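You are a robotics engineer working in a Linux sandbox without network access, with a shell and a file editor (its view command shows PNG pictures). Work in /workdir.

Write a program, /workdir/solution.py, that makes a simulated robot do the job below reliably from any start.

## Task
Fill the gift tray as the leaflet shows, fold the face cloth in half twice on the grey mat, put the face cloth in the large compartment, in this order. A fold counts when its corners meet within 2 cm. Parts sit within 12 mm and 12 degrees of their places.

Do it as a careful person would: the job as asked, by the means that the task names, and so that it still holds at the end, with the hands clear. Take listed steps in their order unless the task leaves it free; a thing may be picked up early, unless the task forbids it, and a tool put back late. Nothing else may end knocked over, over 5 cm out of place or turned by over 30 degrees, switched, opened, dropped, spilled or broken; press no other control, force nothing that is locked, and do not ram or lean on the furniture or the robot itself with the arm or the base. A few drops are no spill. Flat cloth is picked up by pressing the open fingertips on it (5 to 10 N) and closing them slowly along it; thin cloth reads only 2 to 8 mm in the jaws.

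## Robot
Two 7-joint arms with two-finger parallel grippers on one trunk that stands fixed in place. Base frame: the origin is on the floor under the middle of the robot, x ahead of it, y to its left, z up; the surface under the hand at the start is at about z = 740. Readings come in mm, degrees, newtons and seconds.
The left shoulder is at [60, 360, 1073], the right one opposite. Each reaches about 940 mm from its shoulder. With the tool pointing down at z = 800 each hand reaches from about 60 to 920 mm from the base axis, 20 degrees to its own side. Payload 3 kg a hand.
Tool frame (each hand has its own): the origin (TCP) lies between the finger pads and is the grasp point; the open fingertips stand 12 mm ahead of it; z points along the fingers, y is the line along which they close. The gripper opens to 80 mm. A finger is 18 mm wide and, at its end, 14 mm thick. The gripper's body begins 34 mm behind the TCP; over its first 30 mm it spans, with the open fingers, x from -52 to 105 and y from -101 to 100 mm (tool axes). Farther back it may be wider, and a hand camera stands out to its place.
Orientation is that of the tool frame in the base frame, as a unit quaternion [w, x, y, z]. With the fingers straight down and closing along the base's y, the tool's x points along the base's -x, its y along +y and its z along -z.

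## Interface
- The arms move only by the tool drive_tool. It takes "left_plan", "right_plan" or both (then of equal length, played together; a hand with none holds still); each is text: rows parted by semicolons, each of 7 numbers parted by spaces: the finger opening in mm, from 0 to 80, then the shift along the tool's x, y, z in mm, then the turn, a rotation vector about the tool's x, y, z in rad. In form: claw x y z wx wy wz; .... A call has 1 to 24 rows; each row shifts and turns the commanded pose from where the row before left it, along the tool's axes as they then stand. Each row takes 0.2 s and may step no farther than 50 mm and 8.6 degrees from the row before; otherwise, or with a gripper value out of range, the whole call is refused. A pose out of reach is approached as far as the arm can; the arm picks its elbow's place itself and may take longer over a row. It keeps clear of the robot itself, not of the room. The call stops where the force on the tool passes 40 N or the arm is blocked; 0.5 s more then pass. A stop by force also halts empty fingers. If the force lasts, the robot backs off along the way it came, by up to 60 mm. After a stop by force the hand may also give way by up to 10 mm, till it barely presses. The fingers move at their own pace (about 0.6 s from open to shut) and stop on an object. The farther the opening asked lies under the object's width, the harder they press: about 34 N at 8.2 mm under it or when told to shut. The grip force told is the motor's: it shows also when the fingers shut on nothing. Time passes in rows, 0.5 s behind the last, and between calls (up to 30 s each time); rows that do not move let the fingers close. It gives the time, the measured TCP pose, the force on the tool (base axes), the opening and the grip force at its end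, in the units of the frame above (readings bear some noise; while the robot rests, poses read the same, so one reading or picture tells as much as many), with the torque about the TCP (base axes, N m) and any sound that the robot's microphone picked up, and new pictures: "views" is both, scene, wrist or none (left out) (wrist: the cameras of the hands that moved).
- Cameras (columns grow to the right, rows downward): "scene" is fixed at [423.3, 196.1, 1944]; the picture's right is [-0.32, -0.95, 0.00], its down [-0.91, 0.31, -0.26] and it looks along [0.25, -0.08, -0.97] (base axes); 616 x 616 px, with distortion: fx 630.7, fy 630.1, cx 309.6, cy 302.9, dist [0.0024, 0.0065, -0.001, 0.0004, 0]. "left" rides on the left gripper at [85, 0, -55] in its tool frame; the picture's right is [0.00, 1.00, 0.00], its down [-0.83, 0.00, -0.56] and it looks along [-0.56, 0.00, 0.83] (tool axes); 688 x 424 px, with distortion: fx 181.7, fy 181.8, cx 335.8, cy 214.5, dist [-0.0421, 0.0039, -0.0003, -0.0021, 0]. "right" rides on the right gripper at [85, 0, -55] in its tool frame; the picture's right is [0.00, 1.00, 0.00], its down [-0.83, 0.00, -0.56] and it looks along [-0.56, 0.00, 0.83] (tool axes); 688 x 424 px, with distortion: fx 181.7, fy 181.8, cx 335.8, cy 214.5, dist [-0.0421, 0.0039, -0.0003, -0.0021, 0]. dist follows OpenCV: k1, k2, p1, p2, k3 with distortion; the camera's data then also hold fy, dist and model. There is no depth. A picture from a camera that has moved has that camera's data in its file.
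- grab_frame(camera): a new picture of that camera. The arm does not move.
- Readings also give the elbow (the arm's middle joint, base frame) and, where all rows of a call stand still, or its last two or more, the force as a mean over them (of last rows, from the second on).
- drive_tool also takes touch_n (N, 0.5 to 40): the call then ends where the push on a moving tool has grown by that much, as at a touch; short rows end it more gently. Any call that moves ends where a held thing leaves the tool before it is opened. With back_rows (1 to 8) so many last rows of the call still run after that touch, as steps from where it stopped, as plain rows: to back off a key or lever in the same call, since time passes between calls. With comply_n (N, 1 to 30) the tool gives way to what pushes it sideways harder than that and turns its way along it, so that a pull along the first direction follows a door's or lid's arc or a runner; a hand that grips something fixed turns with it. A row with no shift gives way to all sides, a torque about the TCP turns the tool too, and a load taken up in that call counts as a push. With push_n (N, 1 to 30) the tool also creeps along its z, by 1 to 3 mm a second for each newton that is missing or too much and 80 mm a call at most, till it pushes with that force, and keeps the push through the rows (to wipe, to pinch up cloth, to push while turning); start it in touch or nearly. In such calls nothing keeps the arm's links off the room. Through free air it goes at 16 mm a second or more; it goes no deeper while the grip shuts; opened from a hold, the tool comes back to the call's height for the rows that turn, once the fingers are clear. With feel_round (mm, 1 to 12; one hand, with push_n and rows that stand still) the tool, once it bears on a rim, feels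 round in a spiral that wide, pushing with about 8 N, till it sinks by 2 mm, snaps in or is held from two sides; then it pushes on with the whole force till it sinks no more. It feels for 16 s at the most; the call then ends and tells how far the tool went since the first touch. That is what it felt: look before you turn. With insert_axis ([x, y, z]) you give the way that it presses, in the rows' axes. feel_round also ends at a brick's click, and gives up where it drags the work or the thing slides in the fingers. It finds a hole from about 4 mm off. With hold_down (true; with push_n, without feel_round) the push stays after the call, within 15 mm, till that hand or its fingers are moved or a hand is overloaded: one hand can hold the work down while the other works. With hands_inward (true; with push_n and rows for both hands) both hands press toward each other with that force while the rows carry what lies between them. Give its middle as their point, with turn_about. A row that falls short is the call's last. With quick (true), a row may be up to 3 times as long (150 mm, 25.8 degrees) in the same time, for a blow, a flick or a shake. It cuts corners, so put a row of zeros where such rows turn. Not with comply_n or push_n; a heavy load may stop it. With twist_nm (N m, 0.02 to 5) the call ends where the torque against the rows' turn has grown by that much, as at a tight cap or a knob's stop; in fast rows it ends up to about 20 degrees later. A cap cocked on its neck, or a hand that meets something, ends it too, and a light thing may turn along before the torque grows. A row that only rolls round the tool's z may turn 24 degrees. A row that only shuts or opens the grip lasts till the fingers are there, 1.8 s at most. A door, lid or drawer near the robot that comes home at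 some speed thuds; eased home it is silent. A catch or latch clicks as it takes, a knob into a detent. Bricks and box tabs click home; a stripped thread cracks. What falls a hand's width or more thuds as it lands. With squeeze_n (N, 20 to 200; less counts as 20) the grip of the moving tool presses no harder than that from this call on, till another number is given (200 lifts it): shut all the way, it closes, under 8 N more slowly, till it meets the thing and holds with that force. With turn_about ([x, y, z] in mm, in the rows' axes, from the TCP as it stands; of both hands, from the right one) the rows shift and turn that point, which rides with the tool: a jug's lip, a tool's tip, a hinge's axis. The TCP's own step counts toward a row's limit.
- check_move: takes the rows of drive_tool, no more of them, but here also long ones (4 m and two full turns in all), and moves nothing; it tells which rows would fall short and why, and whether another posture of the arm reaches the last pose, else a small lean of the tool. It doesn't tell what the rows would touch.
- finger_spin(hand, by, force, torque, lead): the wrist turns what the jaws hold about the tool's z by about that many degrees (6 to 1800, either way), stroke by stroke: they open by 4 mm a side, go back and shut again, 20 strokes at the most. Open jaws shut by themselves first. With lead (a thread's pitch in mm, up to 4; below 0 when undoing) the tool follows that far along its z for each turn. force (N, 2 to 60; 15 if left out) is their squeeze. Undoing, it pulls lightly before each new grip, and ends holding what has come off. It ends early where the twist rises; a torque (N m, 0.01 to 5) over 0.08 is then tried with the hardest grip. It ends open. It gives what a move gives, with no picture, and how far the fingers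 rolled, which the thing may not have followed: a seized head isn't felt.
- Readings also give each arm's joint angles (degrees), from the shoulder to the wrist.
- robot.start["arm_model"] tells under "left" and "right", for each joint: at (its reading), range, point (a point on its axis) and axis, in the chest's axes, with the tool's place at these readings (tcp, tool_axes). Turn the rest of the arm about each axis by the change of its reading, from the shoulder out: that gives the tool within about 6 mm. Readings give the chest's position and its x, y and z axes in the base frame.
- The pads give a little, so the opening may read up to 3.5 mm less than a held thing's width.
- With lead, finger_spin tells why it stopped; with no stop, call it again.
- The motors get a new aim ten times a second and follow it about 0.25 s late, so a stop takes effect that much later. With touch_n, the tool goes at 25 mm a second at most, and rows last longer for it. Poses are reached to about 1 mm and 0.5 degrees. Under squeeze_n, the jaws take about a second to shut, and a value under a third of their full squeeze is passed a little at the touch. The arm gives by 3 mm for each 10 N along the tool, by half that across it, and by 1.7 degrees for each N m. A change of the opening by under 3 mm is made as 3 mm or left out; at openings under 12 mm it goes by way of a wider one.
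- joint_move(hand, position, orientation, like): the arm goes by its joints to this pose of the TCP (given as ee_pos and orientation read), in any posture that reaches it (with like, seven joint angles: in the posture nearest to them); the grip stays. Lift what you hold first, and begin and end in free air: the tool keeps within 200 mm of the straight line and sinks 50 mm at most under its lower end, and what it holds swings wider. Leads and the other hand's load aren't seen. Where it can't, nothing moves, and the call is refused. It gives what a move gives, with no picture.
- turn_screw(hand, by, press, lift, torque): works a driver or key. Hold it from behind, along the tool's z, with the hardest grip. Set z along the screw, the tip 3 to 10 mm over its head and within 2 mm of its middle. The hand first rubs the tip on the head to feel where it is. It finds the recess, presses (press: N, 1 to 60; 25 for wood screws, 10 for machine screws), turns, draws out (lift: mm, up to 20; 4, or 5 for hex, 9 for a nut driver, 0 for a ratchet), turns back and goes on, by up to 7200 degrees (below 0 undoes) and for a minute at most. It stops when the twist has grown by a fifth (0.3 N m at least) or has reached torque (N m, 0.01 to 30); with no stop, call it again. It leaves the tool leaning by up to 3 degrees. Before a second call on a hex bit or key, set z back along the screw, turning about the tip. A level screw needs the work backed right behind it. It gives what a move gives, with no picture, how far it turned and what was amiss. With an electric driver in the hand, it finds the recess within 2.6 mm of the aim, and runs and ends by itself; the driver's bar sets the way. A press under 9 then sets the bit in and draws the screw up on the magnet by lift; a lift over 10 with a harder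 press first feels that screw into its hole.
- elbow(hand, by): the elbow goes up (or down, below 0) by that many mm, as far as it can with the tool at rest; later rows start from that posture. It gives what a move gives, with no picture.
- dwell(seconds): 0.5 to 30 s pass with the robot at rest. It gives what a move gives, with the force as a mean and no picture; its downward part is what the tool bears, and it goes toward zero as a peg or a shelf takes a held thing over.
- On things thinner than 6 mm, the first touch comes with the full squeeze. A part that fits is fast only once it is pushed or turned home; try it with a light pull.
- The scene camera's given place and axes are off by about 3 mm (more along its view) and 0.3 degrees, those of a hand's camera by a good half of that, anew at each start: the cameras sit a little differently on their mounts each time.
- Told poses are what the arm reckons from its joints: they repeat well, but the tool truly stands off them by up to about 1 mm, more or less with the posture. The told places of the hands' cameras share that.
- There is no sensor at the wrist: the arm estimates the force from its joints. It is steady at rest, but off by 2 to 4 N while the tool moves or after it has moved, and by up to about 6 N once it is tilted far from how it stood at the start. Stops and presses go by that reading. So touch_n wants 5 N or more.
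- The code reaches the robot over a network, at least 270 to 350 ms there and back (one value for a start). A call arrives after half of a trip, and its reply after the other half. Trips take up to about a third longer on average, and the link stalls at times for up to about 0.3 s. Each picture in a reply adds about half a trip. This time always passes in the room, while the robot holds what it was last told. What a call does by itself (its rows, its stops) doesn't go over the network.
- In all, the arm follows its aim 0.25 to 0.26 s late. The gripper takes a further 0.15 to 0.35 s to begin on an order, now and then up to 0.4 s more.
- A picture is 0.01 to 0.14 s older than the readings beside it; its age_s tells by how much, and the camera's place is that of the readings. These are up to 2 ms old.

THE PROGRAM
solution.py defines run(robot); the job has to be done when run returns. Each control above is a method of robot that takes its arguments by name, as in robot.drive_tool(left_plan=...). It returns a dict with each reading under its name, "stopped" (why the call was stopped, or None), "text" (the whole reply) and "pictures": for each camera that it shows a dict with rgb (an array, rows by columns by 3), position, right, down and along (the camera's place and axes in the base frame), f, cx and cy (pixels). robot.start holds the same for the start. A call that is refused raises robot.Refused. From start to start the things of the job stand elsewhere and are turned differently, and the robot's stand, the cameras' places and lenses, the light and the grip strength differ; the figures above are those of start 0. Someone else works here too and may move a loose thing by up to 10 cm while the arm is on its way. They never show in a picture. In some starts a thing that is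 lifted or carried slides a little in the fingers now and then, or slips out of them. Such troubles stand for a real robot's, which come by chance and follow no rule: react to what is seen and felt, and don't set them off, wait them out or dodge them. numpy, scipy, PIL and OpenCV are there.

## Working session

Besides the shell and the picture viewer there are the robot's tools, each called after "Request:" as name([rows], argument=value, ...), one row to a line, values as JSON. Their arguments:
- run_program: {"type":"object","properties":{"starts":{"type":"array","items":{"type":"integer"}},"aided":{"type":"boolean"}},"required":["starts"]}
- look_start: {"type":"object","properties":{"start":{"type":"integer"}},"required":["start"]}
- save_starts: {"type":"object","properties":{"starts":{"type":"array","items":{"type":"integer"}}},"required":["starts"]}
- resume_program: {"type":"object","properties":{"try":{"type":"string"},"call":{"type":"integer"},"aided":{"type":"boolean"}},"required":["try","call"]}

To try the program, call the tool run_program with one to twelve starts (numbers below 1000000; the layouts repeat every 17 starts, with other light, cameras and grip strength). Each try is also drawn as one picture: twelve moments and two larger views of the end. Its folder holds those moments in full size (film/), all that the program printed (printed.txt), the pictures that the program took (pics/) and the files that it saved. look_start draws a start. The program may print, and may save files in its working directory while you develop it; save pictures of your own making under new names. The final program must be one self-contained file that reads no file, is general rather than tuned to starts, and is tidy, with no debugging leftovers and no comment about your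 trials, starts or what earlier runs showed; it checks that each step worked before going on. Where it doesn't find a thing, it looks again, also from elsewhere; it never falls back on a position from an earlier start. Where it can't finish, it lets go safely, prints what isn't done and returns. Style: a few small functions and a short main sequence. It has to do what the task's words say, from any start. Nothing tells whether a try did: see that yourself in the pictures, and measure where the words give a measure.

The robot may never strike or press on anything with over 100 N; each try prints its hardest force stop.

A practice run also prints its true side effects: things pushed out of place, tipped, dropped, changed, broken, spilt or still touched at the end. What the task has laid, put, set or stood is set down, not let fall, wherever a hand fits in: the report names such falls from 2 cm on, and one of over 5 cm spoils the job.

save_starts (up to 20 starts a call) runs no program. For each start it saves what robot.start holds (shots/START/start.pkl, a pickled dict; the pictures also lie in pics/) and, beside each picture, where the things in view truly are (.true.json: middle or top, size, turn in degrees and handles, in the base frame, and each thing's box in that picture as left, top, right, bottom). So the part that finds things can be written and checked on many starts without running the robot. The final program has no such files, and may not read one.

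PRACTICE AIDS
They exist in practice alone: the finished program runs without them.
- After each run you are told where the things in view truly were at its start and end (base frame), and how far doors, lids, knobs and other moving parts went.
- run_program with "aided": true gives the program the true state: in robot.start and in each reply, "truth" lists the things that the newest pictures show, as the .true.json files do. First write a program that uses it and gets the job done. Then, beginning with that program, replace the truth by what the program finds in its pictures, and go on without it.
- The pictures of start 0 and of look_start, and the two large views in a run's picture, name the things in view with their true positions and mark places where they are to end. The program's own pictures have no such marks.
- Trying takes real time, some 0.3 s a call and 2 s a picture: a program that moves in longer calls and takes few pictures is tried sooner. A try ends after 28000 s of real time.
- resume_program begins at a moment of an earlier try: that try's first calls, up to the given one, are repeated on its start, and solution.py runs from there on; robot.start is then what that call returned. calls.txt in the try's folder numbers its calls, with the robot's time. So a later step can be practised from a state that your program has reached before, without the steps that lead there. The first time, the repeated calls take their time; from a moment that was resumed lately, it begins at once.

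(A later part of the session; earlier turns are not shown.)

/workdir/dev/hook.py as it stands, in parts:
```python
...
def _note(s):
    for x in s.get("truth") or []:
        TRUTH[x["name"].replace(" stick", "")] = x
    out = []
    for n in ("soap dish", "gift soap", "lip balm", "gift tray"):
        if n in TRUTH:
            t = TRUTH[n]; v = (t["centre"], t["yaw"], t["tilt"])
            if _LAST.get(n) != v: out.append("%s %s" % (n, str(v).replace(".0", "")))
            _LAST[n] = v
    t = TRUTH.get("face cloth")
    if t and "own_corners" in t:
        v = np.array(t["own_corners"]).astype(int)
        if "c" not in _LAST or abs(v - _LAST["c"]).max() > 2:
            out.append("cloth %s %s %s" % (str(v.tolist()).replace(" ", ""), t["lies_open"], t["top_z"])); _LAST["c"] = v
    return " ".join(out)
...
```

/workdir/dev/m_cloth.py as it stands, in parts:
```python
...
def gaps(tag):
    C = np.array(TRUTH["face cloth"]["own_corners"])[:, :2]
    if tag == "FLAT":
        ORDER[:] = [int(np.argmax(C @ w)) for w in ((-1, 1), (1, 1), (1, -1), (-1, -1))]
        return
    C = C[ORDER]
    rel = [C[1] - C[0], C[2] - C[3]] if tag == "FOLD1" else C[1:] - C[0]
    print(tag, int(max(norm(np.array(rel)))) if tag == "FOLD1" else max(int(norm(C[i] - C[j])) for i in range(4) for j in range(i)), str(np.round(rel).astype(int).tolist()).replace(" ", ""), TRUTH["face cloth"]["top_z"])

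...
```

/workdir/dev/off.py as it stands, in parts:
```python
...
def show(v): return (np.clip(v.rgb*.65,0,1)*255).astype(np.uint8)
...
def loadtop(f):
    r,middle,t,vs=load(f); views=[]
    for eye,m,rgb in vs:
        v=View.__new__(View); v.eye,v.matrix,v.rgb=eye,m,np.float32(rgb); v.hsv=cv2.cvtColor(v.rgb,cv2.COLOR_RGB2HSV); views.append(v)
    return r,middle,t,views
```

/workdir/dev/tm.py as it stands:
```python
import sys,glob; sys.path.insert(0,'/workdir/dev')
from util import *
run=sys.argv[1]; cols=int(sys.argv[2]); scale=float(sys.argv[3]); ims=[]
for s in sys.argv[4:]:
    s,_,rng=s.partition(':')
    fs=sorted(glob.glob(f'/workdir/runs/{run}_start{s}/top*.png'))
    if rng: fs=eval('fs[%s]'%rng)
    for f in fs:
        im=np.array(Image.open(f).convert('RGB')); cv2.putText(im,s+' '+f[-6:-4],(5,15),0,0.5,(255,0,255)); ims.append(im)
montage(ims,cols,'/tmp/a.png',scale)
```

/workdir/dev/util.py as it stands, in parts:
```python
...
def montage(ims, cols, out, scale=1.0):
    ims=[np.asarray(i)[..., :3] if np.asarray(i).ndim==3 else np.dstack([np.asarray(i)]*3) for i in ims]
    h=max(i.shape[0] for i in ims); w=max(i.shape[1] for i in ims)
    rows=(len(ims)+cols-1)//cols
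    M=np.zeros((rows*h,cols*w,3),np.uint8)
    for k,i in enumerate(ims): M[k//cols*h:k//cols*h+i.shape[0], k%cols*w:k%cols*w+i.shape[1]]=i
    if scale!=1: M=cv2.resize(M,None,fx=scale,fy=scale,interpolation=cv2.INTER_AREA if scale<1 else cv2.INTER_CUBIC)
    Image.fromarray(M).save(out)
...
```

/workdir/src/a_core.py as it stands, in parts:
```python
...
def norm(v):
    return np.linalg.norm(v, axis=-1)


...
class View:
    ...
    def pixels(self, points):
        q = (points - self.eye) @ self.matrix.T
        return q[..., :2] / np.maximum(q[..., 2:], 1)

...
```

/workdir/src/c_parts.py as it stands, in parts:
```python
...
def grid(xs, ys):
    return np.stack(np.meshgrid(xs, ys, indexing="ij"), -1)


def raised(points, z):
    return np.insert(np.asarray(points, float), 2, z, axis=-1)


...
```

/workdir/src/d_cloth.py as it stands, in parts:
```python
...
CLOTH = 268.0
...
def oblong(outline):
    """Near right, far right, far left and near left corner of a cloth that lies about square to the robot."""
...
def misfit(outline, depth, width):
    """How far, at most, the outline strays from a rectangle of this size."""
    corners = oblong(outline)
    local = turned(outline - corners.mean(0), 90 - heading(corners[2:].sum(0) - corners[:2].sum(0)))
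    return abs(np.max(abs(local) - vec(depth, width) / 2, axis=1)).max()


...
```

Request:
run_program(starts=[0,1,4,6,8,9,15,16], aided=true)

```text
start 0: the program ran to its end; ended at 236 s after 93 calls; force stops 0; side effects: none; picture: runs/024_start0/film.png
truly, at the start (base frame, mm): soap dish middle [870.0, 426.0, 752.0], turned -58.0 degrees; gift soap middle [736.0, 364.0, 752.0], turned -3.0 degrees; lip balm stick middle [582.0, 407.0, 770.0], turned -60.0 degrees; face cloth middle [677.0, 124.0, 764.0], its own corners [[686.0, 186.0, 746.0], [627.0, 113.0, 745.0], [721.0, -12.0, 745.0], [746.0, 189.0, 745.0]], 32% lying open; grey mat top [705.0, 90.0, 742.0], turned -90.0 degrees; large compartment top [628.0, -225.0, 746.0], turned -90.0 degrees; gift tray middle [675.0, -225.0, 754.0], turned -90.0 degrees; thumb nut middle [545.0, 695.0, 748.0], turned -90.0 degrees; brown mailer left inner wall middle [630.0, -454.0, 741.0], turned to -0.0 degrees (shut 90.0, open 0.0); side wall middle [627.0, 532.0, 768.0], turned -90.0 degrees; brown mailer left wall top middle [630.0, -485.0, 741.0], turned to -0.0 degrees (shut 90.0, open 0.0)
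truly, at the end (base frame, mm): soap dish middle [870.0, 426.0, 752.0], turned -58.0 degrees; gift soap middle [736.0, 364.0, 752.0], turned -3.0 degrees; lip balm stick middle [582.0, 407.0, 770.0], turned -60.0 degrees; face cloth middle [622.0, -234.0, 759.0], its own corners [[554.0, -182.0, 749.0], [552.0, -177.0, 755.0], [553.0, -162.0, 760.0], [568.0, -171.0, 767.0]], 27% lying open; grey mat top [705.0, 90.0, 742.0], turned -90.0 degrees; large compartment top [628.0, -225.0, 746.0], turned -90.0 degrees; gift tray middle [675.0, -225.0, 754.0], turned -90.0 degrees; side wall middle [627.0, 532.0, 768.0], turned -90.0 degrees; brown mailer left inner wall middle [630.0, -454.0, 741.0], turned to -0.0 degrees (shut 90.0, open 0.0); side wall middle [672.0, 532.0, 768.0], turned -90.0 degrees; brown mailer left wall top middle [630.0, -485.0, 741.0], turned to -0.0 degrees (shut 90.0, open 0.0); long divider middle [717.0, 532.0, 768.0], turned -90.0 degrees; board holder middle [695.0, 532.0, 749.0], turned -90.0 degrees; brown mailer left outer wall middle [630.0, -517.0, 741.0], turned to -0.0 degrees (shut 90.0, open 0.0); long divider middle [762.0, 532.0, 768.0], turned -90.0 degrees; brown mailer left front ear middle [550.0, -528.0, 741.0], turned to -0.0 degrees (shut 90.0, open 0.0)
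truly, parts that move: brown mailer left inner wall turns from 90 (shut) to 0 (open) degrees: -0 at the start, -0 to -0 on the way, -0 at the end; brown mailer left wall top turns from 90 (shut) to 0 (open) degrees: -0 at the start, -0 to -0 on the way, -0 at the end; brown mailer left front ear turns from 90 (shut) to 0 (open) degrees: -0 at the start, -0 to -0 on the way, -0 at the end; brown mailer left outer wall turns from 90 (shut) to 0 (open) degrees: -0 at the start, -0 to -0 on the way, -0 at the end; brown mailer left back ear turns from 90 (shut) to 0 (open) degrees: 0 at the start, 0 to 0 on the way, 0 at the end; brown mailer left lid wing turns from 90 (shut) to 0 (open) degrees: 0 at the start, 0 to 0 on the way, 0 at the end
P {'depth': 28}
FOLD1 30 [[-5,-1],[-28,13]] 767.0
FOLD2 25 [[-5,4],[-4,22],[16,18]] 781.0
STOWED 20 [[-2,5],[-1,20],[14,11]] 785.0
REAL 652

start 1: the program ran to its end; ended at 196 s after 78 calls; force stops 0; side effects: none; picture: runs/024_start1/film.png
truly, at the start (base frame, mm): soap dish middle [617.0, 251.0, 752.0], turned 155.0 degrees; gift soap middle [502.0, 270.0, 752.0], turned 153.0 degrees; lip balm stick middle [773.0, 238.0, 770.0], turned -96.0 degrees; face cloth middle [685.0, -49.0, 763.0], its own corners [[700.0, 23.0, 748.0], [628.0, -42.0, 745.0], [690.0, -184.0, 745.0], [762.0, 5.0, 745.0]], 32% lying open; grey mat top [655.0, -10.0, 742.0], turned -90.0 degrees; large compartment top [578.0, -325.0, 746.0], turned -90.0 degrees; thumb nut middle [495.0, 595.0, 748.0], turned -90.0 degrees; short divider middle [555.0, 880.0, 768.0], turned 0.0 degrees; slab mould base middle [645.0, 700.0, 784.0], turned -90.0 degrees; short divider middle [555.0, 920.0, 768.0], turned 0.0 degrees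; board holder middle [555.0, 940.0, 749.0], turned 0.0 degrees; gift tray middle [625.0, -325.0, 754.0], turned -90.0 degrees; side wall middle [577.0, 432.0, 768.0], turned -90.0 degrees; side wall middle [622.0, 432.0, 768.0], turned -90.0 degrees; clamp bar middle [780.0, 700.0, 746.0], turned -90.0 degrees; long divider middle [667.0, 432.0, 768.0], turned -90.0 degrees
truly, at the end (base frame, mm): soap dish middle [617.0, 251.0, 752.0], turned 155.0 degrees; gift soap middle [502.0, 270.0, 752.0], turned 153.0 degrees; lip balm stick middle [773.0, 238.0, 770.0], turned -96.0 degrees; face cloth middle [567.0, -332.0, 759.0], its own corners [[499.0, -278.0, 749.0], [503.0, -275.0, 754.0], [500.0, -266.0, 759.0], [495.0, -279.0, 772.0]], 26% lying open; grey mat top [655.0, -10.0, 742.0], turned -90.0 degrees; large compartment top [578.0, -325.0, 746.0], turned -90.0 degrees; gift tray middle [625.0, -325.0, 754.0], turned -90.0 degrees; side wall middle [622.0, 432.0, 768.0], turned -90.0 degrees; long divider middle [667.0, 432.0, 768.0], turned -90.0 degrees; board holder middle [645.0, 432.0, 749.0], turned -90.0 degrees; brown mailer left inner wall middle [580.0, -554.0, 741.0], turned to -0.0 degrees (shut 90.0, open 0.0); thumb nut middle [495.0, 595.0, 748.0], turned -90.0 degrees; long divider middle [712.0, 432.0, 768.0], turned -90.0 degrees; brown mailer left wall top middle [580.0, -585.0, 741.0], turned to -0.0 degrees (shut 90.0, open 0.0); brown mailer left outer wall middle [580.0, -617.0, 741.0], turned to -0.0 degrees (shut 90.0, open 0.0); brown mailer left front ear middle [500.0, -628.0, 741.0], turned to -0.0 degrees (shut 90.0, open 0.0)
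truly, parts that move: brown mailer left inner wall turns from 90 (shut) to 0 (open) degrees: -0 at the start, -0 to -0 on the way, -0 at the end; brown mailer left wall top turns from 90 (shut) to 0 (open) degrees: -0 at the start, -0 to -0 on the way, -0 at the end; brown mailer left outer wall turns from 90 (shut) to 0 (open) degrees: -0 at the start, -0 to -0 on the way, -0 at the end; brown mailer left front ear turns from 90 (shut) to 0 (open) degrees: -0 at the start, -0 to -0 on the way, -0 at the end; brown mailer left back ear turns from 90 (shut) to 0 (open) degrees: 0 at the start, 0 to 0 on the way, 0 at the end; brown mailer left lid wing turns from 90 (shut) to 0 (open) degrees: 0 at the start, 0 to 0 on the way, 0 at the end
P {'depth': 28}
FOLD1 6 [[4,5],[0,5]] 762.0
FOLD2 18 [[3,6],[3,18],[1,5]] 779.0
STOWED 13 [[4,3],[1,12],[-4,-1]] 789.0
REAL 535

start 4: the program ran to its end; ended at 244 s after 93 calls; force stops 0; side effects: none; picture: runs/024_start4/film.png
truly, at the start (base frame, mm): soap dish middle [788.0, 217.0, 752.0], turned -8.0 degrees; gift soap middle [633.0, 234.0, 752.0], turned 96.0 degrees; lip balm stick middle [593.0, 310.0, 770.0], turned 96.0 degrees; face cloth middle [763.0, 12.0, 763.0], its own corners [[795.0, 73.0, 748.0], [708.0, 30.0, 745.0], [721.0, -113.0, 745.0], [853.0, 44.0, 747.0]], 32% lying open; grey mat top [705.0, -10.0, 742.0], turned -90.0 degrees; large compartment top [628.0, -325.0, 746.0], turned -90.0 degrees; side wall middle [627.0, 432.0, 768.0], turned -90.0 degrees; side wall middle [672.0, 432.0, 768.0], turned -90.0 degrees; gift tray middle [675.0, -325.0, 754.0], turned -90.0 degrees; long divider middle [717.0, 432.0, 768.0], turned -90.0 degrees; board holder middle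 [695.0, 432.0, 749.0], turned -90.0 degrees; long divider middle [762.0, 432.0, 768.0], turned -90.0 degrees; thumb nut middle [545.0, 595.0, 748.0], turned -90.0 degrees
truly, at the end (base frame, mm): soap dish middle [788.0, 217.0, 752.0], turned -8.0 degrees; gift soap middle [633.0, 234.0, 752.0], turned 96.0 degrees; lip balm stick middle [593.0, 310.0, 770.0], turned 96.0 degrees; face cloth middle [628.0, -332.0, 760.0], its own corners [[560.0, -274.0, 749.0], [568.0, -283.0, 755.0], [565.0, -262.0, 753.0], [558.0, -271.0, 766.0]], 26% lying open; grey mat top [705.0, -10.0, 742.0], turned -90.0 degrees; large compartment top [628.0, -325.0, 746.0], turned -90.0 degrees; gift tray middle [675.0, -325.0, 754.0], turned -90.0 degrees; side wall middle [627.0, 432.0, 768.0], turned -90.0 degrees; side wall middle [672.0, 432.0, 768.0], turned -90.0 degrees; brown mailer left inner wall middle [630.0, -554.0, 741.0], turned to -0.0 degrees (shut 90.0, open 0.0); long divider middle [717.0, 432.0, 768.0], turned -90.0 degrees; board holder middle [695.0, 432.0, 749.0], turned -90.0 degrees; brown mailer left wall top middle [630.0, -585.0, 741.0], turned to -0.0 degrees (shut 90.0, open 0.0); long divider middle [762.0, 432.0, 768.0], turned -90.0 degrees; brown mailer left outer wall middle [630.0, -617.0, 741.0], turned to -0.0 degrees (shut 90.0, open 0.0); brown mailer left back ear middle [709.0, -628.0, 741.0], turned to 0.0 degrees (shut 90.0, open 0.0)
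truly, parts that move: brown mailer left inner wall turns from 90 (shut) to 0 (open) degrees: -0 at the start, -0 to -0 on the way, -0 at the end; brown mailer left wall top turns from 90 (shut) to 0 (open) degrees: -0 at the start, -0 to -0 on the way, -0 at the end; brown mailer left outer wall turns from 90 (shut) to 0 (open) degrees: -0 at the start, -0 to -0 on the way, -0 at the end; brown mailer left back ear turns from 90 (shut) to 0 (open) degrees: 0 at the start, 0 to 0 on the way, 0 at the end; brown mailer left front ear turns from 90 (shut) to 0 (open) degrees: -0 at the start, -0 to -0 on the way, -0 at the end; brown mailer left lid wing turns from 90 (shut) to 0 (open) degrees: 0 at the start, 0 to 0 on the way, 0 at the end
P {'depth': 42}
FOLD1 8 [[3,0],[0,8]] 763.0
FOLD2 22 [[2,1],[2,22],[-4,15]] 780.0
STOWED 21 [[8,-9],[5,12],[-2,3]] 785.0
REAL 668

start 6: the program ran to its end; ended at 191 s after 79 calls; force stops 0; side effects: none; picture: runs/024_start6/film.png
truly, at the start (base frame, mm): soap dish middle [698.0, 213.0, 752.0], turned 88.0 degrees; gift soap middle [600.0, 202.0, 752.0], turned 57.0 degrees; lip balm stick middle [809.0, 247.0, 770.0], turned 98.0 degrees; face cloth middle [727.0, -23.0, 764.0], its own corners [[764.0, 47.0, 747.0], [679.0, -2.0, 745.0], [674.0, -145.0, 745.0], [820.0, 0.0, 747.0]], 32% lying open; grey mat top [655.0, -60.0, 742.0], turned -90.0 degrees; large compartment top [578.0, -375.0, 746.0], turned -90.0 degrees; side wall middle [577.0, 382.0, 768.0], turned -90.0 degrees; side wall middle [622.0, 382.0, 768.0], turned -90.0 degrees; long divider middle [667.0, 382.0, 768.0], turned -90.0 degrees; board holder middle [645.0, 382.0, 749.0], turned -90.0 degrees; long divider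 middle [712.0, 382.0, 768.0], turned -90.0 degrees; gift tray middle [625.0, -375.0, 754.0], turned -90.0 degrees
truly, at the end (base frame, mm): soap dish middle [698.0, 213.0, 752.0], turned 88.0 degrees; gift soap middle [600.0, 202.0, 752.0], turned 57.0 degrees; lip balm stick middle [809.0, 247.0, 770.0], turned 98.0 degrees; face cloth middle [579.0, -381.0, 760.0], its own corners [[517.0, -321.0, 749.0], [519.0, -324.0, 755.0], [518.0, -308.0, 758.0], [523.0, -317.0, 767.0]], 25% lying open; grey mat top [655.0, -60.0, 742.0], turned -90.0 degrees; large compartment top [578.0, -375.0, 746.0], turned -90.0 degrees; gift tray middle [625.0, -375.0, 754.0], turned -90.0 degrees; side wall middle [577.0, 382.0, 768.0], turned -90.0 degrees; side wall middle [622.0, 382.0, 768.0], turned -90.0 degrees; long divider middle [667.0, 382.0, 768.0], turned -90.0 degrees; board holder middle [645.0, 382.0, 749.0], turned -90.0 degrees; brown mailer left inner wall middle [580.0, -604.0, 741.0], turned to -0.0 degrees (shut 90.0, open 0.0); long divider middle [712.0, 382.0, 768.0], turned -90.0 degrees; brown mailer left wall top middle [580.0, -635.0, 741.0], turned to -0.0 degrees (shut 90.0, open 0.0); brown mailer left outer wall middle [580.0, -667.0, 741.0], turned to -0.0 degrees (shut 90.0, open 0.0); slab mould base middle [645.0, 650.0, 784.0], turned -90.0 degrees
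truly, parts that move: brown mailer left inner wall turns from 90 (shut) to 0 (open) degrees: -0 at the start, -0 to -0 on the way, -0 at the end; brown mailer left wall top turns from 90 (shut) to 0 (open) degrees: -0 at the start, -0 to -0 on the way, -0 at the end; brown mailer left outer wall turns from 90 (shut) to 0 (open) degrees: -0 at the start, -0 to -0 on the way, -0 at the end; brown mailer left back ear turns from 90 (shut) to 0 (open) degrees: 0 at the start, 0 to 0 on the way, 0 at the end; brown mailer left front ear turns from 90 (shut) to 0 (open) degrees: -0 at the start, -0 to -0 on the way, -0 at the end
P {'depth': 42}
FOLD1 19 [[0,-1],[-14,13]] 764.0
FOLD2 20 [[1,0],[1,20],[12,17]] 782.0
STOWED 16 [[2,-3],[1,13],[6,4]] 788.0
REAL 534

start 8: the program ran to its end; ended at 284 s after 107 calls; force stops 1, the hardest at 40 N; side effects: none; picture: runs/024_start8/film.png
truly, at the start (base frame, mm): soap dish middle [529.0, 305.0, 752.0], turned -127.0 degrees; gift soap middle [840.0, 340.0, 752.0], turned 38.0 degrees; lip balm stick middle [705.0, 322.0, 770.0], turned 58.0 degrees; face cloth middle [657.0, 42.0, 763.0], its own corners [[676.0, 109.0, 745.0], [604.0, 56.0, 745.0], [653.0, -94.0, 745.0], [740.0, 98.0, 746.0]], 34% lying open; grey mat top [655.0, 40.0, 742.0], turned -90.0 degrees; large compartment top [578.0, -275.0, 746.0], turned -90.0 degrees; side wall middle [622.0, 482.0, 768.0], turned -90.0 degrees; side wall middle [577.0, 482.0, 768.0], turned -90.0 degrees; long divider middle [667.0, 482.0, 768.0], turned -90.0 degrees; long divider middle [712.0, 482.0, 768.0], turned -90.0 degrees; board holder middle [645.0, 482.0, 749.0], turned -90.0 degrees; gift tray middle [625.0, -275.0, 754.0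], turned -90.0 degrees; thumb nut middle [495.0, 645.0, 748.0], turned -90.0 degrees
truly, at the end (base frame, mm): soap dish middle [529.0, 305.0, 752.0], turned -127.0 degrees; gift soap middle [840.0, 340.0, 752.0], turned 38.0 degrees; lip balm stick middle [705.0, 322.0, 770.0], turned 58.0 degrees; face cloth middle [567.0, -298.0, 759.0], its own corners [[501.0, -242.0, 749.0], [509.0, -236.0, 754.0], [495.0, -230.0, 764.0], [507.0, -238.0, 771.0]], 27% lying open; grey mat top [655.0, 40.0, 742.0], turned -90.0 degrees; large compartment top [575.0, -289.0, 746.0], turned -88.0 degrees; gift tray middle [622.0, -287.0, 754.0], turned -88.0 degrees; side wall middle [577.0, 482.0, 768.0], turned -90.0 degrees; side wall middle [622.0, 482.0, 768.0], turned -90.0 degrees; long divider middle [667.0, 482.0, 768.0], turned -90.0 degrees; brown mailer left inner wall middle [580.0, -504.0, 741.0], turned to -0.0 degrees (shut 90.0, open 0.0); board holder middle [645.0, 482.0, 749.0], turned -90.0 degrees; long divider middle [712.0, 482.0, 768.0], turned -90.0 degrees; brown mailer left wall top middle [580.0, -535.0, 741.0], turned to -0.0 degrees (shut 90.0, open 0.0); brown mailer left outer wall middle [580.0, -567.0, 741.0], turned to -0.0 degrees (shut 90.0, open 0.0); brown mailer left front ear middle [500.0, -578.0, 741.0], turned to -0.0 degrees (shut 90.0, open 0.0)
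truly, parts that move: brown mailer left inner wall turns from 90 (shut) to 0 (open) degrees: -0 at the start, -0 to -0 on the way, -0 at the end; brown mailer left wall top turns from 90 (shut) to 0 (open) degrees: -0 at the start, -0 to -0 on the way, -0 at the end; brown mailer left outer wall turns from 90 (shut) to 0 (open) degrees: -0 at the start, -0 to -0 on the way, -0 at the end; brown mailer left front ear turns from 90 (shut) to 0 (open) degrees: -0 at the start, -0 to -0 on the way, -0 at the end; brown mailer left back ear turns from 90 (shut) to 0 (open) degrees: 0 at the start, 0 to 0 on the way, 0 at the end; brown mailer left lid wing turns from 90 (shut) to 0 (open) degrees: 0 at the start, 0 to 0 on the way, 0 at the end
P {'depth': 28}
FOLD1 22 [[5,5],[-18,14]] 763.0
FOLD2 18 [[5,9],[-7,14],[11,11]] 781.0
STOWED 15 [[8,6],[-6,12],[6,4]] 787.0
REAL 804

start 9: the program ran to its end; ended at 203 s after 79 calls; force stops 0; side effects: none; picture: runs/024_start9/film.png
truly, at the start (base frame, mm): soap dish middle [642.0, 260.0, 752.0], turned -4.0 degrees; gift soap middle [519.0, 240.0, 752.0], turned -32.0 degrees; lip balm stick middle [733.0, 293.0, 770.0], turned -12.0 degrees; face cloth middle [731.0, -50.0, 764.0], its own corners [[748.0, 23.0, 747.0], [680.0, -42.0, 745.0], [737.0, -186.0, 745.0], [813.0, 3.0, 746.0]], 33% lying open; grey mat top [655.0, -10.0, 742.0], turned -90.0 degrees; large compartment top [578.0, -325.0, 746.0], turned -90.0 degrees; thumb nut middle [495.0, 595.0, 748.0], turned -90.0 degrees; short divider middle [555.0, 880.0, 768.0], turned 0.0 degrees; short divider middle [555.0, 920.0, 768.0], turned 0.0 degrees; slab mould base middle [645.0, 700.0, 784.0], turned -90.0 degrees;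 board holder middle [555.0, 940.0, 749.0], turned 0.0 degrees; gift tray middle [625.0, -325.0, 754.0], turned -90.0 degrees; side wall middle [577.0, 432.0, 768.0], turned -90.0 degrees; clamp bar middle [780.0, 700.0, 746.0], turned -90.0 degrees; side wall middle [622.0, 432.0, 768.0], turned -90.0 degrees; long divider middle [667.0, 432.0, 768.0], turned -90.0 degrees
truly, at the end (base frame, mm): soap dish middle [642.0, 260.0, 752.0], turned -4.0 degrees; gift soap middle [519.0, 240.0, 752.0], turned -32.0 degrees; lip balm stick middle [733.0, 293.0, 770.0], turned -12.0 degrees; face cloth middle [567.0, -335.0, 759.0], its own corners [[506.0, -278.0, 755.0], [500.0, -266.0, 761.0], [492.0, -288.0, 772.0], [504.0, -275.0, 749.0]], 28% lying open; grey mat top [655.0, -10.0, 742.0], turned -90.0 degrees; large compartment top [578.0, -325.0, 746.0], turned -90.0 degrees; gift tray middle [625.0, -325.0, 754.0], turned -90.0 degrees; side wall middle [577.0, 432.0, 768.0], turned -90.0 degrees; side wall middle [622.0, 432.0, 768.0], turned -90.0 degrees; long divider middle [667.0, 432.0, 768.0], turned -90.0 degrees; board holder middle [645.0, 432.0, 749.0], turned -90.0 degrees; brown mailer left inner wall middle [580.0, -554.0, 741.0], turned to -0.0 degrees (shut 90.0, open 0.0); thumb nut middle [495.0, 595.0, 748.0], turned -90.0 degrees; long divider middle [712.0, 432.0, 768.0], turned -90.0 degrees; brown mailer left wall top middle [580.0, -585.0, 741.0], turned to -0.0 degrees (shut 90.0, open 0.0); brown mailer left outer wall middle [580.0, -617.0, 741.0], turned to -0.0 degrees (shut 90.0, open 0.0)
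truly, parts that move: brown mailer left inner wall turns from 90 (shut) to 0 (open) degrees: -0 at the start, -0 to -0 on the way, -0 at the end; brown mailer left wall top turns from 90 (shut) to 0 (open) degrees: -0 at the start, -0 to -0 on the way, -0 at the end; brown mailer left outer wall turns from 90 (shut) to 0 (open) degrees: -0 at the start, -0 to -0 on the way, -0 at the end; brown mailer left front ear turns from 90 (shut) to 0 (open) degrees: -0 at the start, -0 to -0 on the way, -0 at the end; brown mailer left back ear turns from 90 (shut) to 0 (open) degrees: 0 at the start, 0 to 0 on the way, 0 at the end; brown mailer left lid wing turns from 90 (shut) to 0 (open) degrees: 0 at the start, 0 to 0 on the way, 0 at the end
P {'depth': 28}
FOLD1 6 [[3,-2],[-2,6]] 760.0
FOLD2 24 [[1,-2],[1,22],[-2,6]] 773.0
STOWED 23 [[2,-3],[-4,9],[-12,-13]] 781.0
REAL 553

start 15: the program ran to its end; ended at 200 s after 79 calls; force stops 0; side effects: none; picture: runs/024_start15/film.png
truly, at the start (base frame, mm): soap dish middle [679.0, 305.0, 752.0], turned -142.0 degrees; gift soap middle [551.0, 291.0, 752.0], turned -106.0 degrees; lip balm stick middle [935.0, 211.0, 770.0], turned 36.0 degrees; face cloth middle [687.0, 95.0, 764.0], its own corners [[714.0, 154.0, 746.0], [633.0, 110.0, 745.0], [655.0, -39.0, 745.0], [758.0, 121.0, 745.0]], 31% lying open; grey mat top [655.0, 40.0, 742.0], turned -90.0 degrees; large compartment top [578.0, -275.0, 746.0], turned -90.0 degrees; thumb nut middle [495.0, 645.0, 748.0], turned -90.0 degrees; gift tray middle [625.0, -275.0, 754.0], turned -90.0 degrees; short divider middle [555.0, 930.0, 768.0], turned 0.0 degrees; slab mould base middle [645.0, 750.0, 784.0], turned -90.0 degrees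; short divider middle [555.0, 970.0, 768.0], turned 0.0 degrees; board holder middle [555.0, 990.0, 749.0], turned 0.0 degrees; side wall middle [577.0, 482.0, 768.0], turned -90.0 degrees; side wall middle [622.0, 482.0, 768.0], turned -90.0 degrees; long divider middle [667.0, 482.0, 768.0], turned -90.0 degrees; board holder middle [645.0, 482.0, 749.0], turned -90.0 degrees
truly, at the end (base frame, mm): soap dish middle [679.0, 305.0, 752.0], turned -142.0 degrees; gift soap middle [551.0, 291.0, 752.0], turned -106.0 degrees; lip balm stick middle [935.0, 211.0, 770.0], turned 36.0 degrees; face cloth middle [569.0, -280.0, 759.0], its own corners [[507.0, -223.0, 754.0], [501.0, -207.0, 758.0], [503.0, -220.0, 767.0], [503.0, -227.0, 749.0]], 27% lying open; grey mat top [655.0, 40.0, 742.0], turned -90.0 degrees; large compartment top [578.0, -275.0, 746.0], turned -90.0 degrees; gift tray middle [625.0, -275.0, 754.0], turned -90.0 degrees; side wall middle [577.0, 482.0, 768.0], turned -90.0 degrees; side wall middle [622.0, 482.0, 768.0], turned -90.0 degrees; long divider middle [667.0, 482.0, 768.0], turned -90.0 degrees; board holder middle [645.0, 482.0, 749.0], turned -90.0 degrees; brown mailer left inner wall middle [580.0, -504.0, 741.0], turned to -0.0 degrees (shut 90.0, open 0.0); long divider middle [712.0, 482.0, 768.0], turned -90.0 degrees; brown mailer left wall top middle [580.0, -535.0, 741.0], turned to -0.0 degrees (shut 90.0, open 0.0); brown mailer left outer wall middle [580.0, -567.0, 741.0], turned to -0.0 degrees (shut 90.0, open 0.0); brown mailer left front ear middle [500.0, -578.0, 741.0], turned to -0.0 degrees (shut 90.0, open 0.0)
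truly, parts that move: brown mailer left inner wall turns from 90 (shut) to 0 (open) degrees: -0 at the start, -0 to -0 on the way, -0 at the end; brown mailer left wall top turns from 90 (shut) to 0 (open) degrees: -0 at the start, -0 to -0 on the way, -0 at the end; brown mailer left outer wall turns from 90 (shut) to 0 (open) degrees: -0 at the start, -0 to -0 on the way, -0 at the end; brown mailer left front ear turns from 90 (shut) to 0 (open) degrees: -0 at the start, -0 to -0 on the way, -0 at the end; brown mailer left back ear turns from 90 (shut) to 0 (open) degrees: 0 at the start, 0 to 0 on the way, 0 at the end; brown mailer left lid wing turns from 90 (shut) to 0 (open) degrees: 0 at the start, 0 to 0 on the way, 0 at the end
P {'depth': 42}
FOLD1 19 [[5,6],[-17,9]] 758.0
FOLD2 37 [[6,11],[4,37],[10,23]] 771.0
STOWED 20 [[4,4],[-2,20],[0,7]] 779.0
REAL 561

start 16: the program ran to its end; ended at 223 s after 93 calls; force stops 0; side effects: none; picture: runs/024_start16/film.png
truly, at the start (base frame, mm): soap dish middle [588.0, 214.0, 753.0], turned 143.0 degrees; gift soap middle [763.0, 243.0, 752.0], turned -22.0 degrees; lip balm stick middle [498.0, 297.0, 770.0], turned -23.0 degrees; face cloth middle [698.0, -2.0, 763.0], its own corners [[718.0, 62.0, 747.0], [642.0, 5.0, 745.0], [700.0, -137.0, 745.0], [776.0, 52.0, 746.0]], 32% lying open; grey mat top [655.0, -10.0, 742.0], turned -90.0 degrees; large compartment top [578.0, -325.0, 746.0], turned -90.0 degrees; side wall middle [622.0, 432.0, 768.0], turned -90.0 degrees; side wall middle [577.0, 432.0, 768.0], turned -90.0 degrees; long divider middle [667.0, 432.0, 768.0], turned -90.0 degrees; long divider middle [712.0, 432.0, 768.0], turned -90.0 degrees; board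 holder middle [645.0, 432.0, 749.0], turned -90.0 degrees; gift tray middle [625.0, -325.0, 754.0], turned -90.0 degrees; thumb nut middle [495.0, 595.0, 748.0], turned -90.0 degrees
truly, at the end (base frame, mm): soap dish middle [588.0, 214.0, 753.0], turned 143.0 degrees; gift soap middle [763.0, 243.0, 752.0], turned -22.0 degrees; lip balm stick middle [498.0, 297.0, 770.0], turned -23.0 degrees; face cloth middle [571.0, -331.0, 759.0], its own corners [[507.0, -275.0, 755.0], [504.0, -276.0, 749.0], [504.0, -274.0, 771.0], [506.0, -262.0, 763.0]], 26% lying open; grey mat top [655.0, -10.0, 742.0], turned -90.0 degrees; large compartment top [578.0, -325.0, 746.0], turned -90.0 degrees; gift tray middle [625.0, -325.0, 754.0], turned -90.0 degrees; side wall middle [577.0, 432.0, 768.0], turned -90.0 degrees; side wall middle [622.0, 432.0, 768.0], turned -90.0 degrees; long divider middle [667.0, 432.0, 768.0], turned -90.0 degrees; board holder middle [645.0, 432.0, 749.0], turned -90.0 degrees; brown mailer left inner wall middle [580.0, -554.0, 741.0], turned to -0.0 degrees (shut 90.0, open 0.0); long divider middle [712.0, 432.0, 768.0], turned -90.0 degrees; brown mailer left wall top middle [580.0, -585.0, 741.0], turned to -0.0 degrees (shut 90.0, open 0.0); brown mailer left outer wall middle [580.0, -617.0, 741.0], turned to -0.0 degrees (shut 90.0, open 0.0); brown mailer left front ear middle [500.0, -628.0, 741.0], turned to -0.0 degrees (shut 90.0, open 0.0)
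truly, parts that move: brown mailer left inner wall turns from 90 (shut) to 0 (open) degrees: -0 at the start, -0 to -0 on the way, -0 at the end; brown mailer left wall top turns from 90 (shut) to 0 (open) degrees: -0 at the start, -0 to -0 on the way, -0 at the end; brown mailer left outer wall turns from 90 (shut) to 0 (open) degrees: -0 at the start, -0 to -0 on the way, -0 at the end; brown mailer left front ear turns from 90 (shut) to 0 (open) degrees: -0 at the start, -0 to -0 on the way, -0 at the end; brown mailer left back ear turns from 90 (shut) to 0 (open) degrees: 0 at the start, 0 to 0 on the way, 0 at the end; brown mailer left lid wing turns from 90 (shut) to 0 (open) degrees: 0 at the start, 0 to 0 on the way, 0 at the end
P {'depth': 42}
FOLD1 11 [[4,5],[-1,11]] 762.0
FOLD2 21 [[4,7],[3,21],[2,7]] 779.0
STOWED 14 [[3,1],[2,14],[0,2]] 785.0
REAL 628
```

```bash
cd /workdir && f() { sed -E 's/([0-9]+)\.[0-9]+([],])/\1\2/g; s/([0-9]+)\.[0-9]* /\1 /g'; }; for s in 0 8 15 9; do echo == $s; dev/lg 024_start$s 230 | grep -B1 -A6 "^P " | grep -E "flat\?|cloth \[" | f; done; dev/lg 024_start8 300 | grep -B5 -A1 -E "limit|gift tray \(\[62[0-4]" | f | cut -c1-260 | head -16; python3 dev/tm.py 024 6 0.9 0:-4:-1 8:-4:-1 15:-4:-1 9:-3:
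```

```text
== 0
 flat? 0 7 [[530, -88], [790, -76], [785, 186], [519, 178]]
 #60 l[753 170 757] a[-89 -5 0] F[5 -1 6] w3 r[757 -60 756] a[91 -5 0] F[8 -1 7] w11 cloth [[522,180,745],[754,170,770],[762,-76,745],[535,-89,745]] 0 770.0
 #61 l[549 166 763] a[-89 -3 0] F[-1 -2 3] w2 r[559 -65 763] a[92 -4 0] F[2 0 4] w11 cloth [[522,180,745],[550,167,776],[564,-80,752],[535,-89,745]] 0 776.0
 #62 l[518 165 806] a[-89 -4 0] F[-2 -1 0] w62 r[526 -65 806] a[91 -4 0] F[1 1 1] w62 cloth [[518,179,745],[513,178,752],[506,-76,750],[534,-89,745]] 0 767.0
== 8
 flat? 0 6 [[482, -112], [744, -110], [738, 153], [477, 153]]
 #74 l[707 135 757] a[-89 -5 0] F[4 -2 8] w2 r[712 -94 755] a[91 -5 0] F[8 0 6] w4 cloth [[476,155,745],[707,150,764],[714,-108,761],[486,-113,745]] 0 767.0
 #75 l[507 141 762] a[-89 -3 0] F[0 -1 3] w2 r[511 -89 762] a[91 -3 0] F[2 -1 5] w4 cloth [[476,155,745],[508,155,769],[513,-103,767],[486,-113,745]] 0 769.0
 #76 l[474 141 805] a[-89 -3 0] F[1 0 0] w62 r[479 -89 807 ] a[91 -3 0] F[1 0 -2] w62 cloth [[475,155,745],[480,160,749],[468,-99,744],[486,-113,745]] 0 763.0
== 15
 flat? 0 6 [[483, -116], [744, -105], [739, 153], [474, 147]]
 #46 l[708 136 756] a[-89 -4 0] F[6 0 6] w3 r[711 -90 757] a[91 -4 0] F[5 1 8] w4 cloth [[709,148,765],[714,-108,749],[488,-121,745],[472,147,745]] 0 767.0
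 #47 l[503 136 762] a[-89 -4 0] F[0 0 1] w3 r[513 -92 763 ] a[91 -4 0] F[0 -1 3] w4 cloth [[504,147,771],[515,-110,754],[488,-121,745],[472,147,745]] 0 773.0
 #48 l[471 135 806] a[-89 -4 0] F[2 0 0] w65 r[480 -94 806] a[91 -4 0] F[0 1 1] w62 cloth [[474,151,751],[471,-112,756],[488,-121,745],[469,145,745]] 0 758.0
== 9
 flat? 0 6 [[477, -129], [740, -130], [750, 130], [483, 135]]
 #46 l[717 115 757 ] a[-92 -5 0] F[3 0 6] w4 r[709 -114 756] a[88 -4 0] F[4 -1 7] w3 cloth [[718,126,747],[709,-133,758],[478,-135,745],[484,135,745]] 0 767.0
 #47 l[513 122 762] a[-92 -3 0] F[-1 0 2] w4 r[507 -106 762] a[88 -4 0] F[1 1 2] w3 cloth [[514,132,753],[508,-126,765],[478,-135,745],[484,135,745]] 0 775.0
 #48 l[479 123 805] a[-92 -3 0] F[-2 0 0] w65 r[475 -106 806] a[88 -4 0] F[1 1 0] w62 cloth [[485,132,759],[476,-129,755],[478,-135,745],[482,134,745]] 0 760.0
 > cloth_outline top04 rect [608 16 272 266 1] (0.2s)
 flat? 0 12 [[480, -117], [742, -106], [740, 150], [476, 146]]
 > choose_bites {'left': Bite(edge=([477, 130]), inward=([1., 0.]), yaw=(-88.91907581333932)), 'right': Bite(edge=([481 , -102]), inward=([1., 0.]), yaw=(91.0809241866607))} (0.0s)
 #57 l[491 130 786] a[-89 5 0] F[0 1 -1] w42 r[494 -102 787] a[91 5 0] F[2 0 -1] w42 
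 #58 l[492 131 759] a[-89 5 0] F[1 -1 1] w42 r[495 -102 759] a[91 5 0] F[4 2 -1] w42 
 #59 l[492 131 756] a[-89 5 0] F[0 0 2] w42 r[496 -102 755] a[91 4 0] F[2 -1 2] w42 STOP 4 (left hand): the force on the tool passed its limit at 40 N (the readings are from after the stop); the commanded pose is now the measured one 
 #60 l[510 130 757] a[-89 5 0] F[-4 -1 6] w4 r[517 -102 759 ] a[91 5 0] F[4 -2 8] w4 cloth [[735,152,759],[510,146,750],[518,-118,751],[739,-107,754]] 0 764.0
--
 #97 r[539 35 787] a[0 0 8] F[2 0 -1] w42 
 #98 r[540 36 761] a[0 0 9] F[1 -2 5] w42 
 #99 r[540 36 760 ] a[0 0 9] F[-1 -6 8] w42 
 #100 r[543 55 766] a[0 1 9] F[6 -1 9] w8 
 #101 r[572 -333 781] a[0 -1 5] F[3 0 -1] w8 cloth [[506,-226,749],[514,-220,754],[500,-214,765],[512,-221,771]] 0 789.0
 #102 r[571 -333 825] a[0 0 5] F[4 -1 -2] w68 gift tray ([622, -287, 754], -88, 0) cloth [[501,-242,749],[509,-236,754],[495,-230,764],[507,-238,771]] 0 787.0
 #103 r[574 -275 960] a[-41 0 0] F[2 0 -1] w79 
```

View /tmp/a.png

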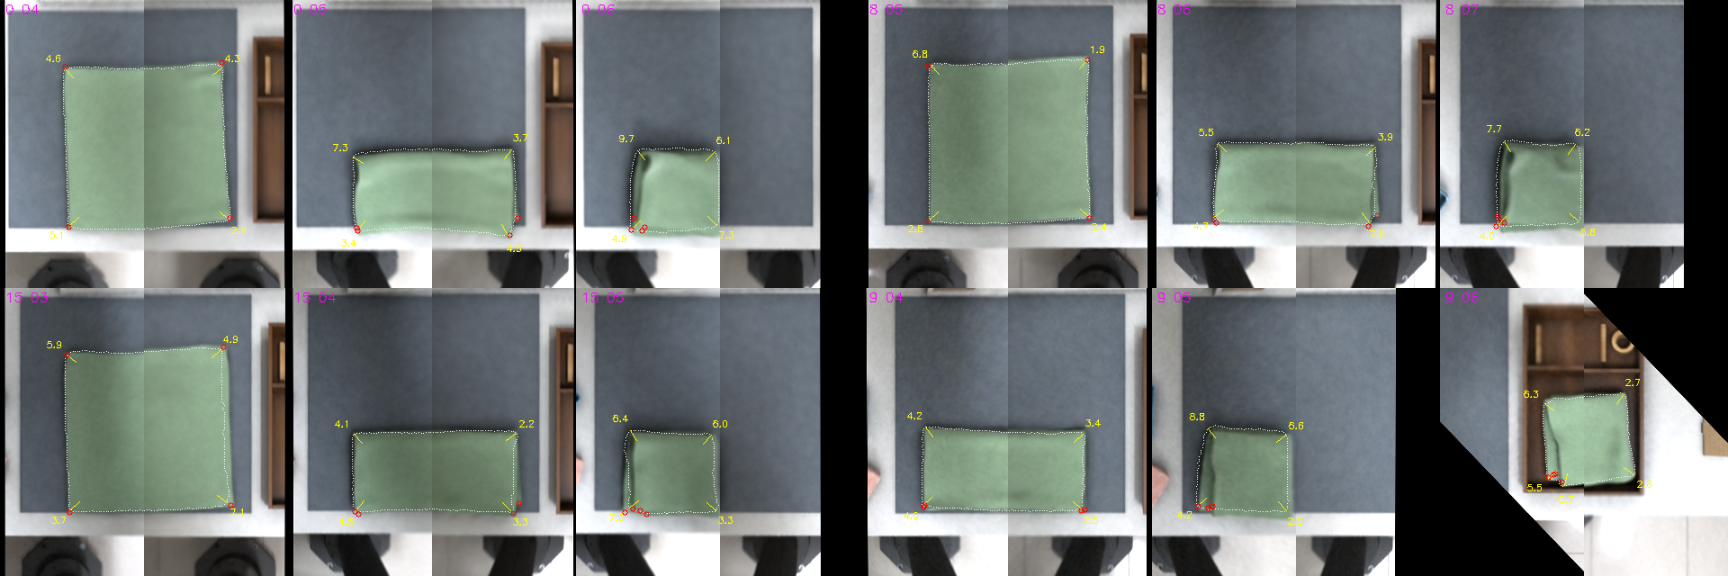

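```bash
cd /workdir && cat > dev/ev_c.py <<'E'
exec(open('/workdir/dev/off.py').read())
S=[]
for f in sorted(glob.glob('/workdir/runs/02[1-9]*/top*.pkl')):
    r,middle,t,views=loadtop(f)
    if t and t['lies_open']>0.95 and misfit(r[0],CLOTH,CLOTH)<14:
        C=np.array(t['own_corners']); C=C[[int(np.argmax(C[:,:2]@w)) for w in ((-1,-1),(1,-1),(1,1),(-1,1))]]
        S.append((f,r,middle,C,views))
W=np.array([(-1,-1),(1,-1),(1,1),(-1,1)])
def rep(tag,E):
    E=np.array(E)*W; print(tag,'mean outward',E.mean(0).ravel(),'sd',E.std(0).ravel(),'max',abs(E-E.mean(0)).max().round(1))
if __name__=='__main__':
    print(len(S)); E=[]
    for f,r,m,C,v in S:
        e=oblong(r[0])-C[:,:2]; E.append(e); print(f[14:-4],(e*W).round().astype(int).ravel(),C[:,2]-745,norm(C[:,:2]-np.roll(C[:,:2],-1,0)).round(),(norm(C[0]-C[2])-norm(C[1]-C[3])).round())
    rep('oblong',E)
    rep('tip',[np.array([r[0][np.argmax(r[0]@w)] for w in W])-C[:,:2] for f,r,m,C,v in S])
    ims=[]
    for f,r,m,C,views in [s for s in S if '024_start15' in s[0] or '024_start8/top05' in s[0]]:
      for c in C[:2]:
        st=np.arange(40,-40,-0.4)
        for v in views:
            im=cv2.remap(show(v),np.float32(v.pixels(raised(c[:2]+grid(st,st),746))),None,cv2.INTER_CUBIC)
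            for p in r[0]: cv2.circle(im,(int((40-p[1]+c[1])/.4),int((40-p[0]+c[0])/.4)),1,(255,255,255))
            cv2.circle(im,(100,100),3,(255,0,0)); ims.append(im)
    montage(ims,8,'/tmp/a.png',1)
E
python3 dev/ev_c.py
```

```text
30
021_start0/top03 [ 6 -1 -3 -3 -1  1  2  2] [0. 1. 9. 0.] [250. 266. 263. 265.] -10.0
021_start0/top04 [ 4 -1 -1  0  0  1  0  1] [ 1. 10. 11.  0.] [262. 262. 265. 269.] 6.0
021_start15/top03 [-5 -3  1 -8  3  3 -1 -3] [ 0.  0. 11.  0.] [267. 264. 263. 266.] -5.0
021_start15/top04 [-3 -5  2 -5  1  3 -3 -2] [2. 9. 5. 0.] [263. 262. 269. 268.] 4.0
021_start16/top03 [ 1 -2  4 -3  3  2  0  0] [0. 3. 8. 0.] [252. 263. 266. 268.] -5.0
021_start4/top03 [ 2 -4  1 -2  3  2 -1  3] [0. 4. 7. 0.] [246. 265. 266. 266.] -9.0
021_start4/top04 [-3  0  1 -3  1  3  0  1] [0. 0. 4. 0.] [267. 262. 260. 267.] -0.0
021_start6/top03 [ 2 -4 -1 -2  1  4  0  2] [0. 6. 8. 0.] [259. 259. 263. 266.] -13.0
021_start6/top04 [ 3 -6  0 -1  3  3 -1  3] [ 0.  9. 10.  0.] [262. 260. 266. 269.] 4.0
021_start9/top05 [ 0 -7  0 -4  1  2  0  3] [0. 5. 9. 0.] [263. 262. 263. 268.] 4.0
022_start0/top03 [ 2 -1 -2  1 -2  3  1  1] [0. 7. 4. 0.] [267. 261. 267. 269.] 3.0
022_start1/top05 [ 2  0  2  1  4  0  0 -1] [ 3. 10.  0.  0.] [263. 262. 265. 267.] 6.0
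022_start16/top05 [-1  0  2 -1  2  3  0 -3] [0. 6. 9. 0.] [267. 264. 265. 269.] -1.0
022_start2/top07 [-1  0  5 -2  3  3 -1 -4] [ 5. 11.  8.  0.] [263. 264. 262. 269.] -2.0
022_start6/top03 [ 1 -4 -1 -4  1  2  0  2] [0. 3. 7. 0.] [267. 265. 267. 267.] -1.0
022_start8/top03 [ 1 -1 -1  2  2 -1 -2 -2] [0. 7. 8. 0.] [264. 251. 265. 268.] -7.0
022_start8/top04 [-1 -2  0  3  3 -3 -2 -2] [1. 9. 0. 0.] [264. 260. 266. 269.] 6.0
022_start9/top03 [ 1 -6 -1 -6  1  4  0  2] [0. 3. 8. 0.] [261. 265. 264. 268.] -6.0
024_start0/top03 [ 5 -1 -1 -2 -1  1  0  0] [0. 7. 9. 0.] [256. 261. 266. 269.] -1.0
024_start0/top04 [ 5 -1 -4  0 -1  2  0  0] [0. 0. 4. 0.] [259. 261. 267. 268.] -3.0
024_start1/top03 [0 0 1 1 4 1 0 1] [0. 8. 8. 0.] [261. 257. 264. 266.] -10.0
024_start15/top03 [ 0 -4 -4 -3  5  2 -3  0] [0. 0. 9. 0.] [265. 260. 263. 268.] -7.0
024_start16/top04 [ 0 -4  1  0  7  1 -1  0] [ 1. 10. 15.  0.] [261. 259. 258. 268.] 4.0
024_start4/top03 [ 2 -1  1  0  4  0  0  0] [0. 2. 7. 0.] [251. 265. 265. 268.] -9.0
024_start4/top04 [ 2  0 -1 -1  0  2  1 -1] [0. 0. 4. 0.] [266. 260. 266. 268.] -1.0
024_start6/top03 [ 1 -5 -1 -2  3  3 -1  1] [ 0.  1. 10.  0.] [256. 266. 265. 268.] 1.0
024_start8/top03 [ 1 -1  1  1  3 -1 -1 -2] [0. 2. 9. 0.] [253. 266. 261. 269.] -6.0
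024_start8/top04 [ 0 -2  0  1  6 -2 -1 -3] [ 2.  9. 14.  0.] [261. 258. 259. 269.] 4.0
024_start8/top05 [-1  0 -1  1  4 -2 -1 -3] [ 0.  6. 10.  0.] [264. 265. 259. 269.] -10.0
024_start9/top03 [ 1 -6 -3 -6 -1  6  1  1] [0. 4. 1. 0.] [265. 261. 267. 270.] 2.0
oblong mean outward [ 0.9 -2.4  0.  -1.5  2.1  1.6 -0.5 -0.2] sd [2.4 2.1 2.1 2.5 2.1 1.9 1.  1.9] max 6.5
tip mean outward [-0.9 -3.5 -2.6 -1.3  1.8 -1.1 -3.4 -0.1] sd [2.2 2.8 3.  2.2 2.2 2.2 1.6 1.7] max 6.7
```

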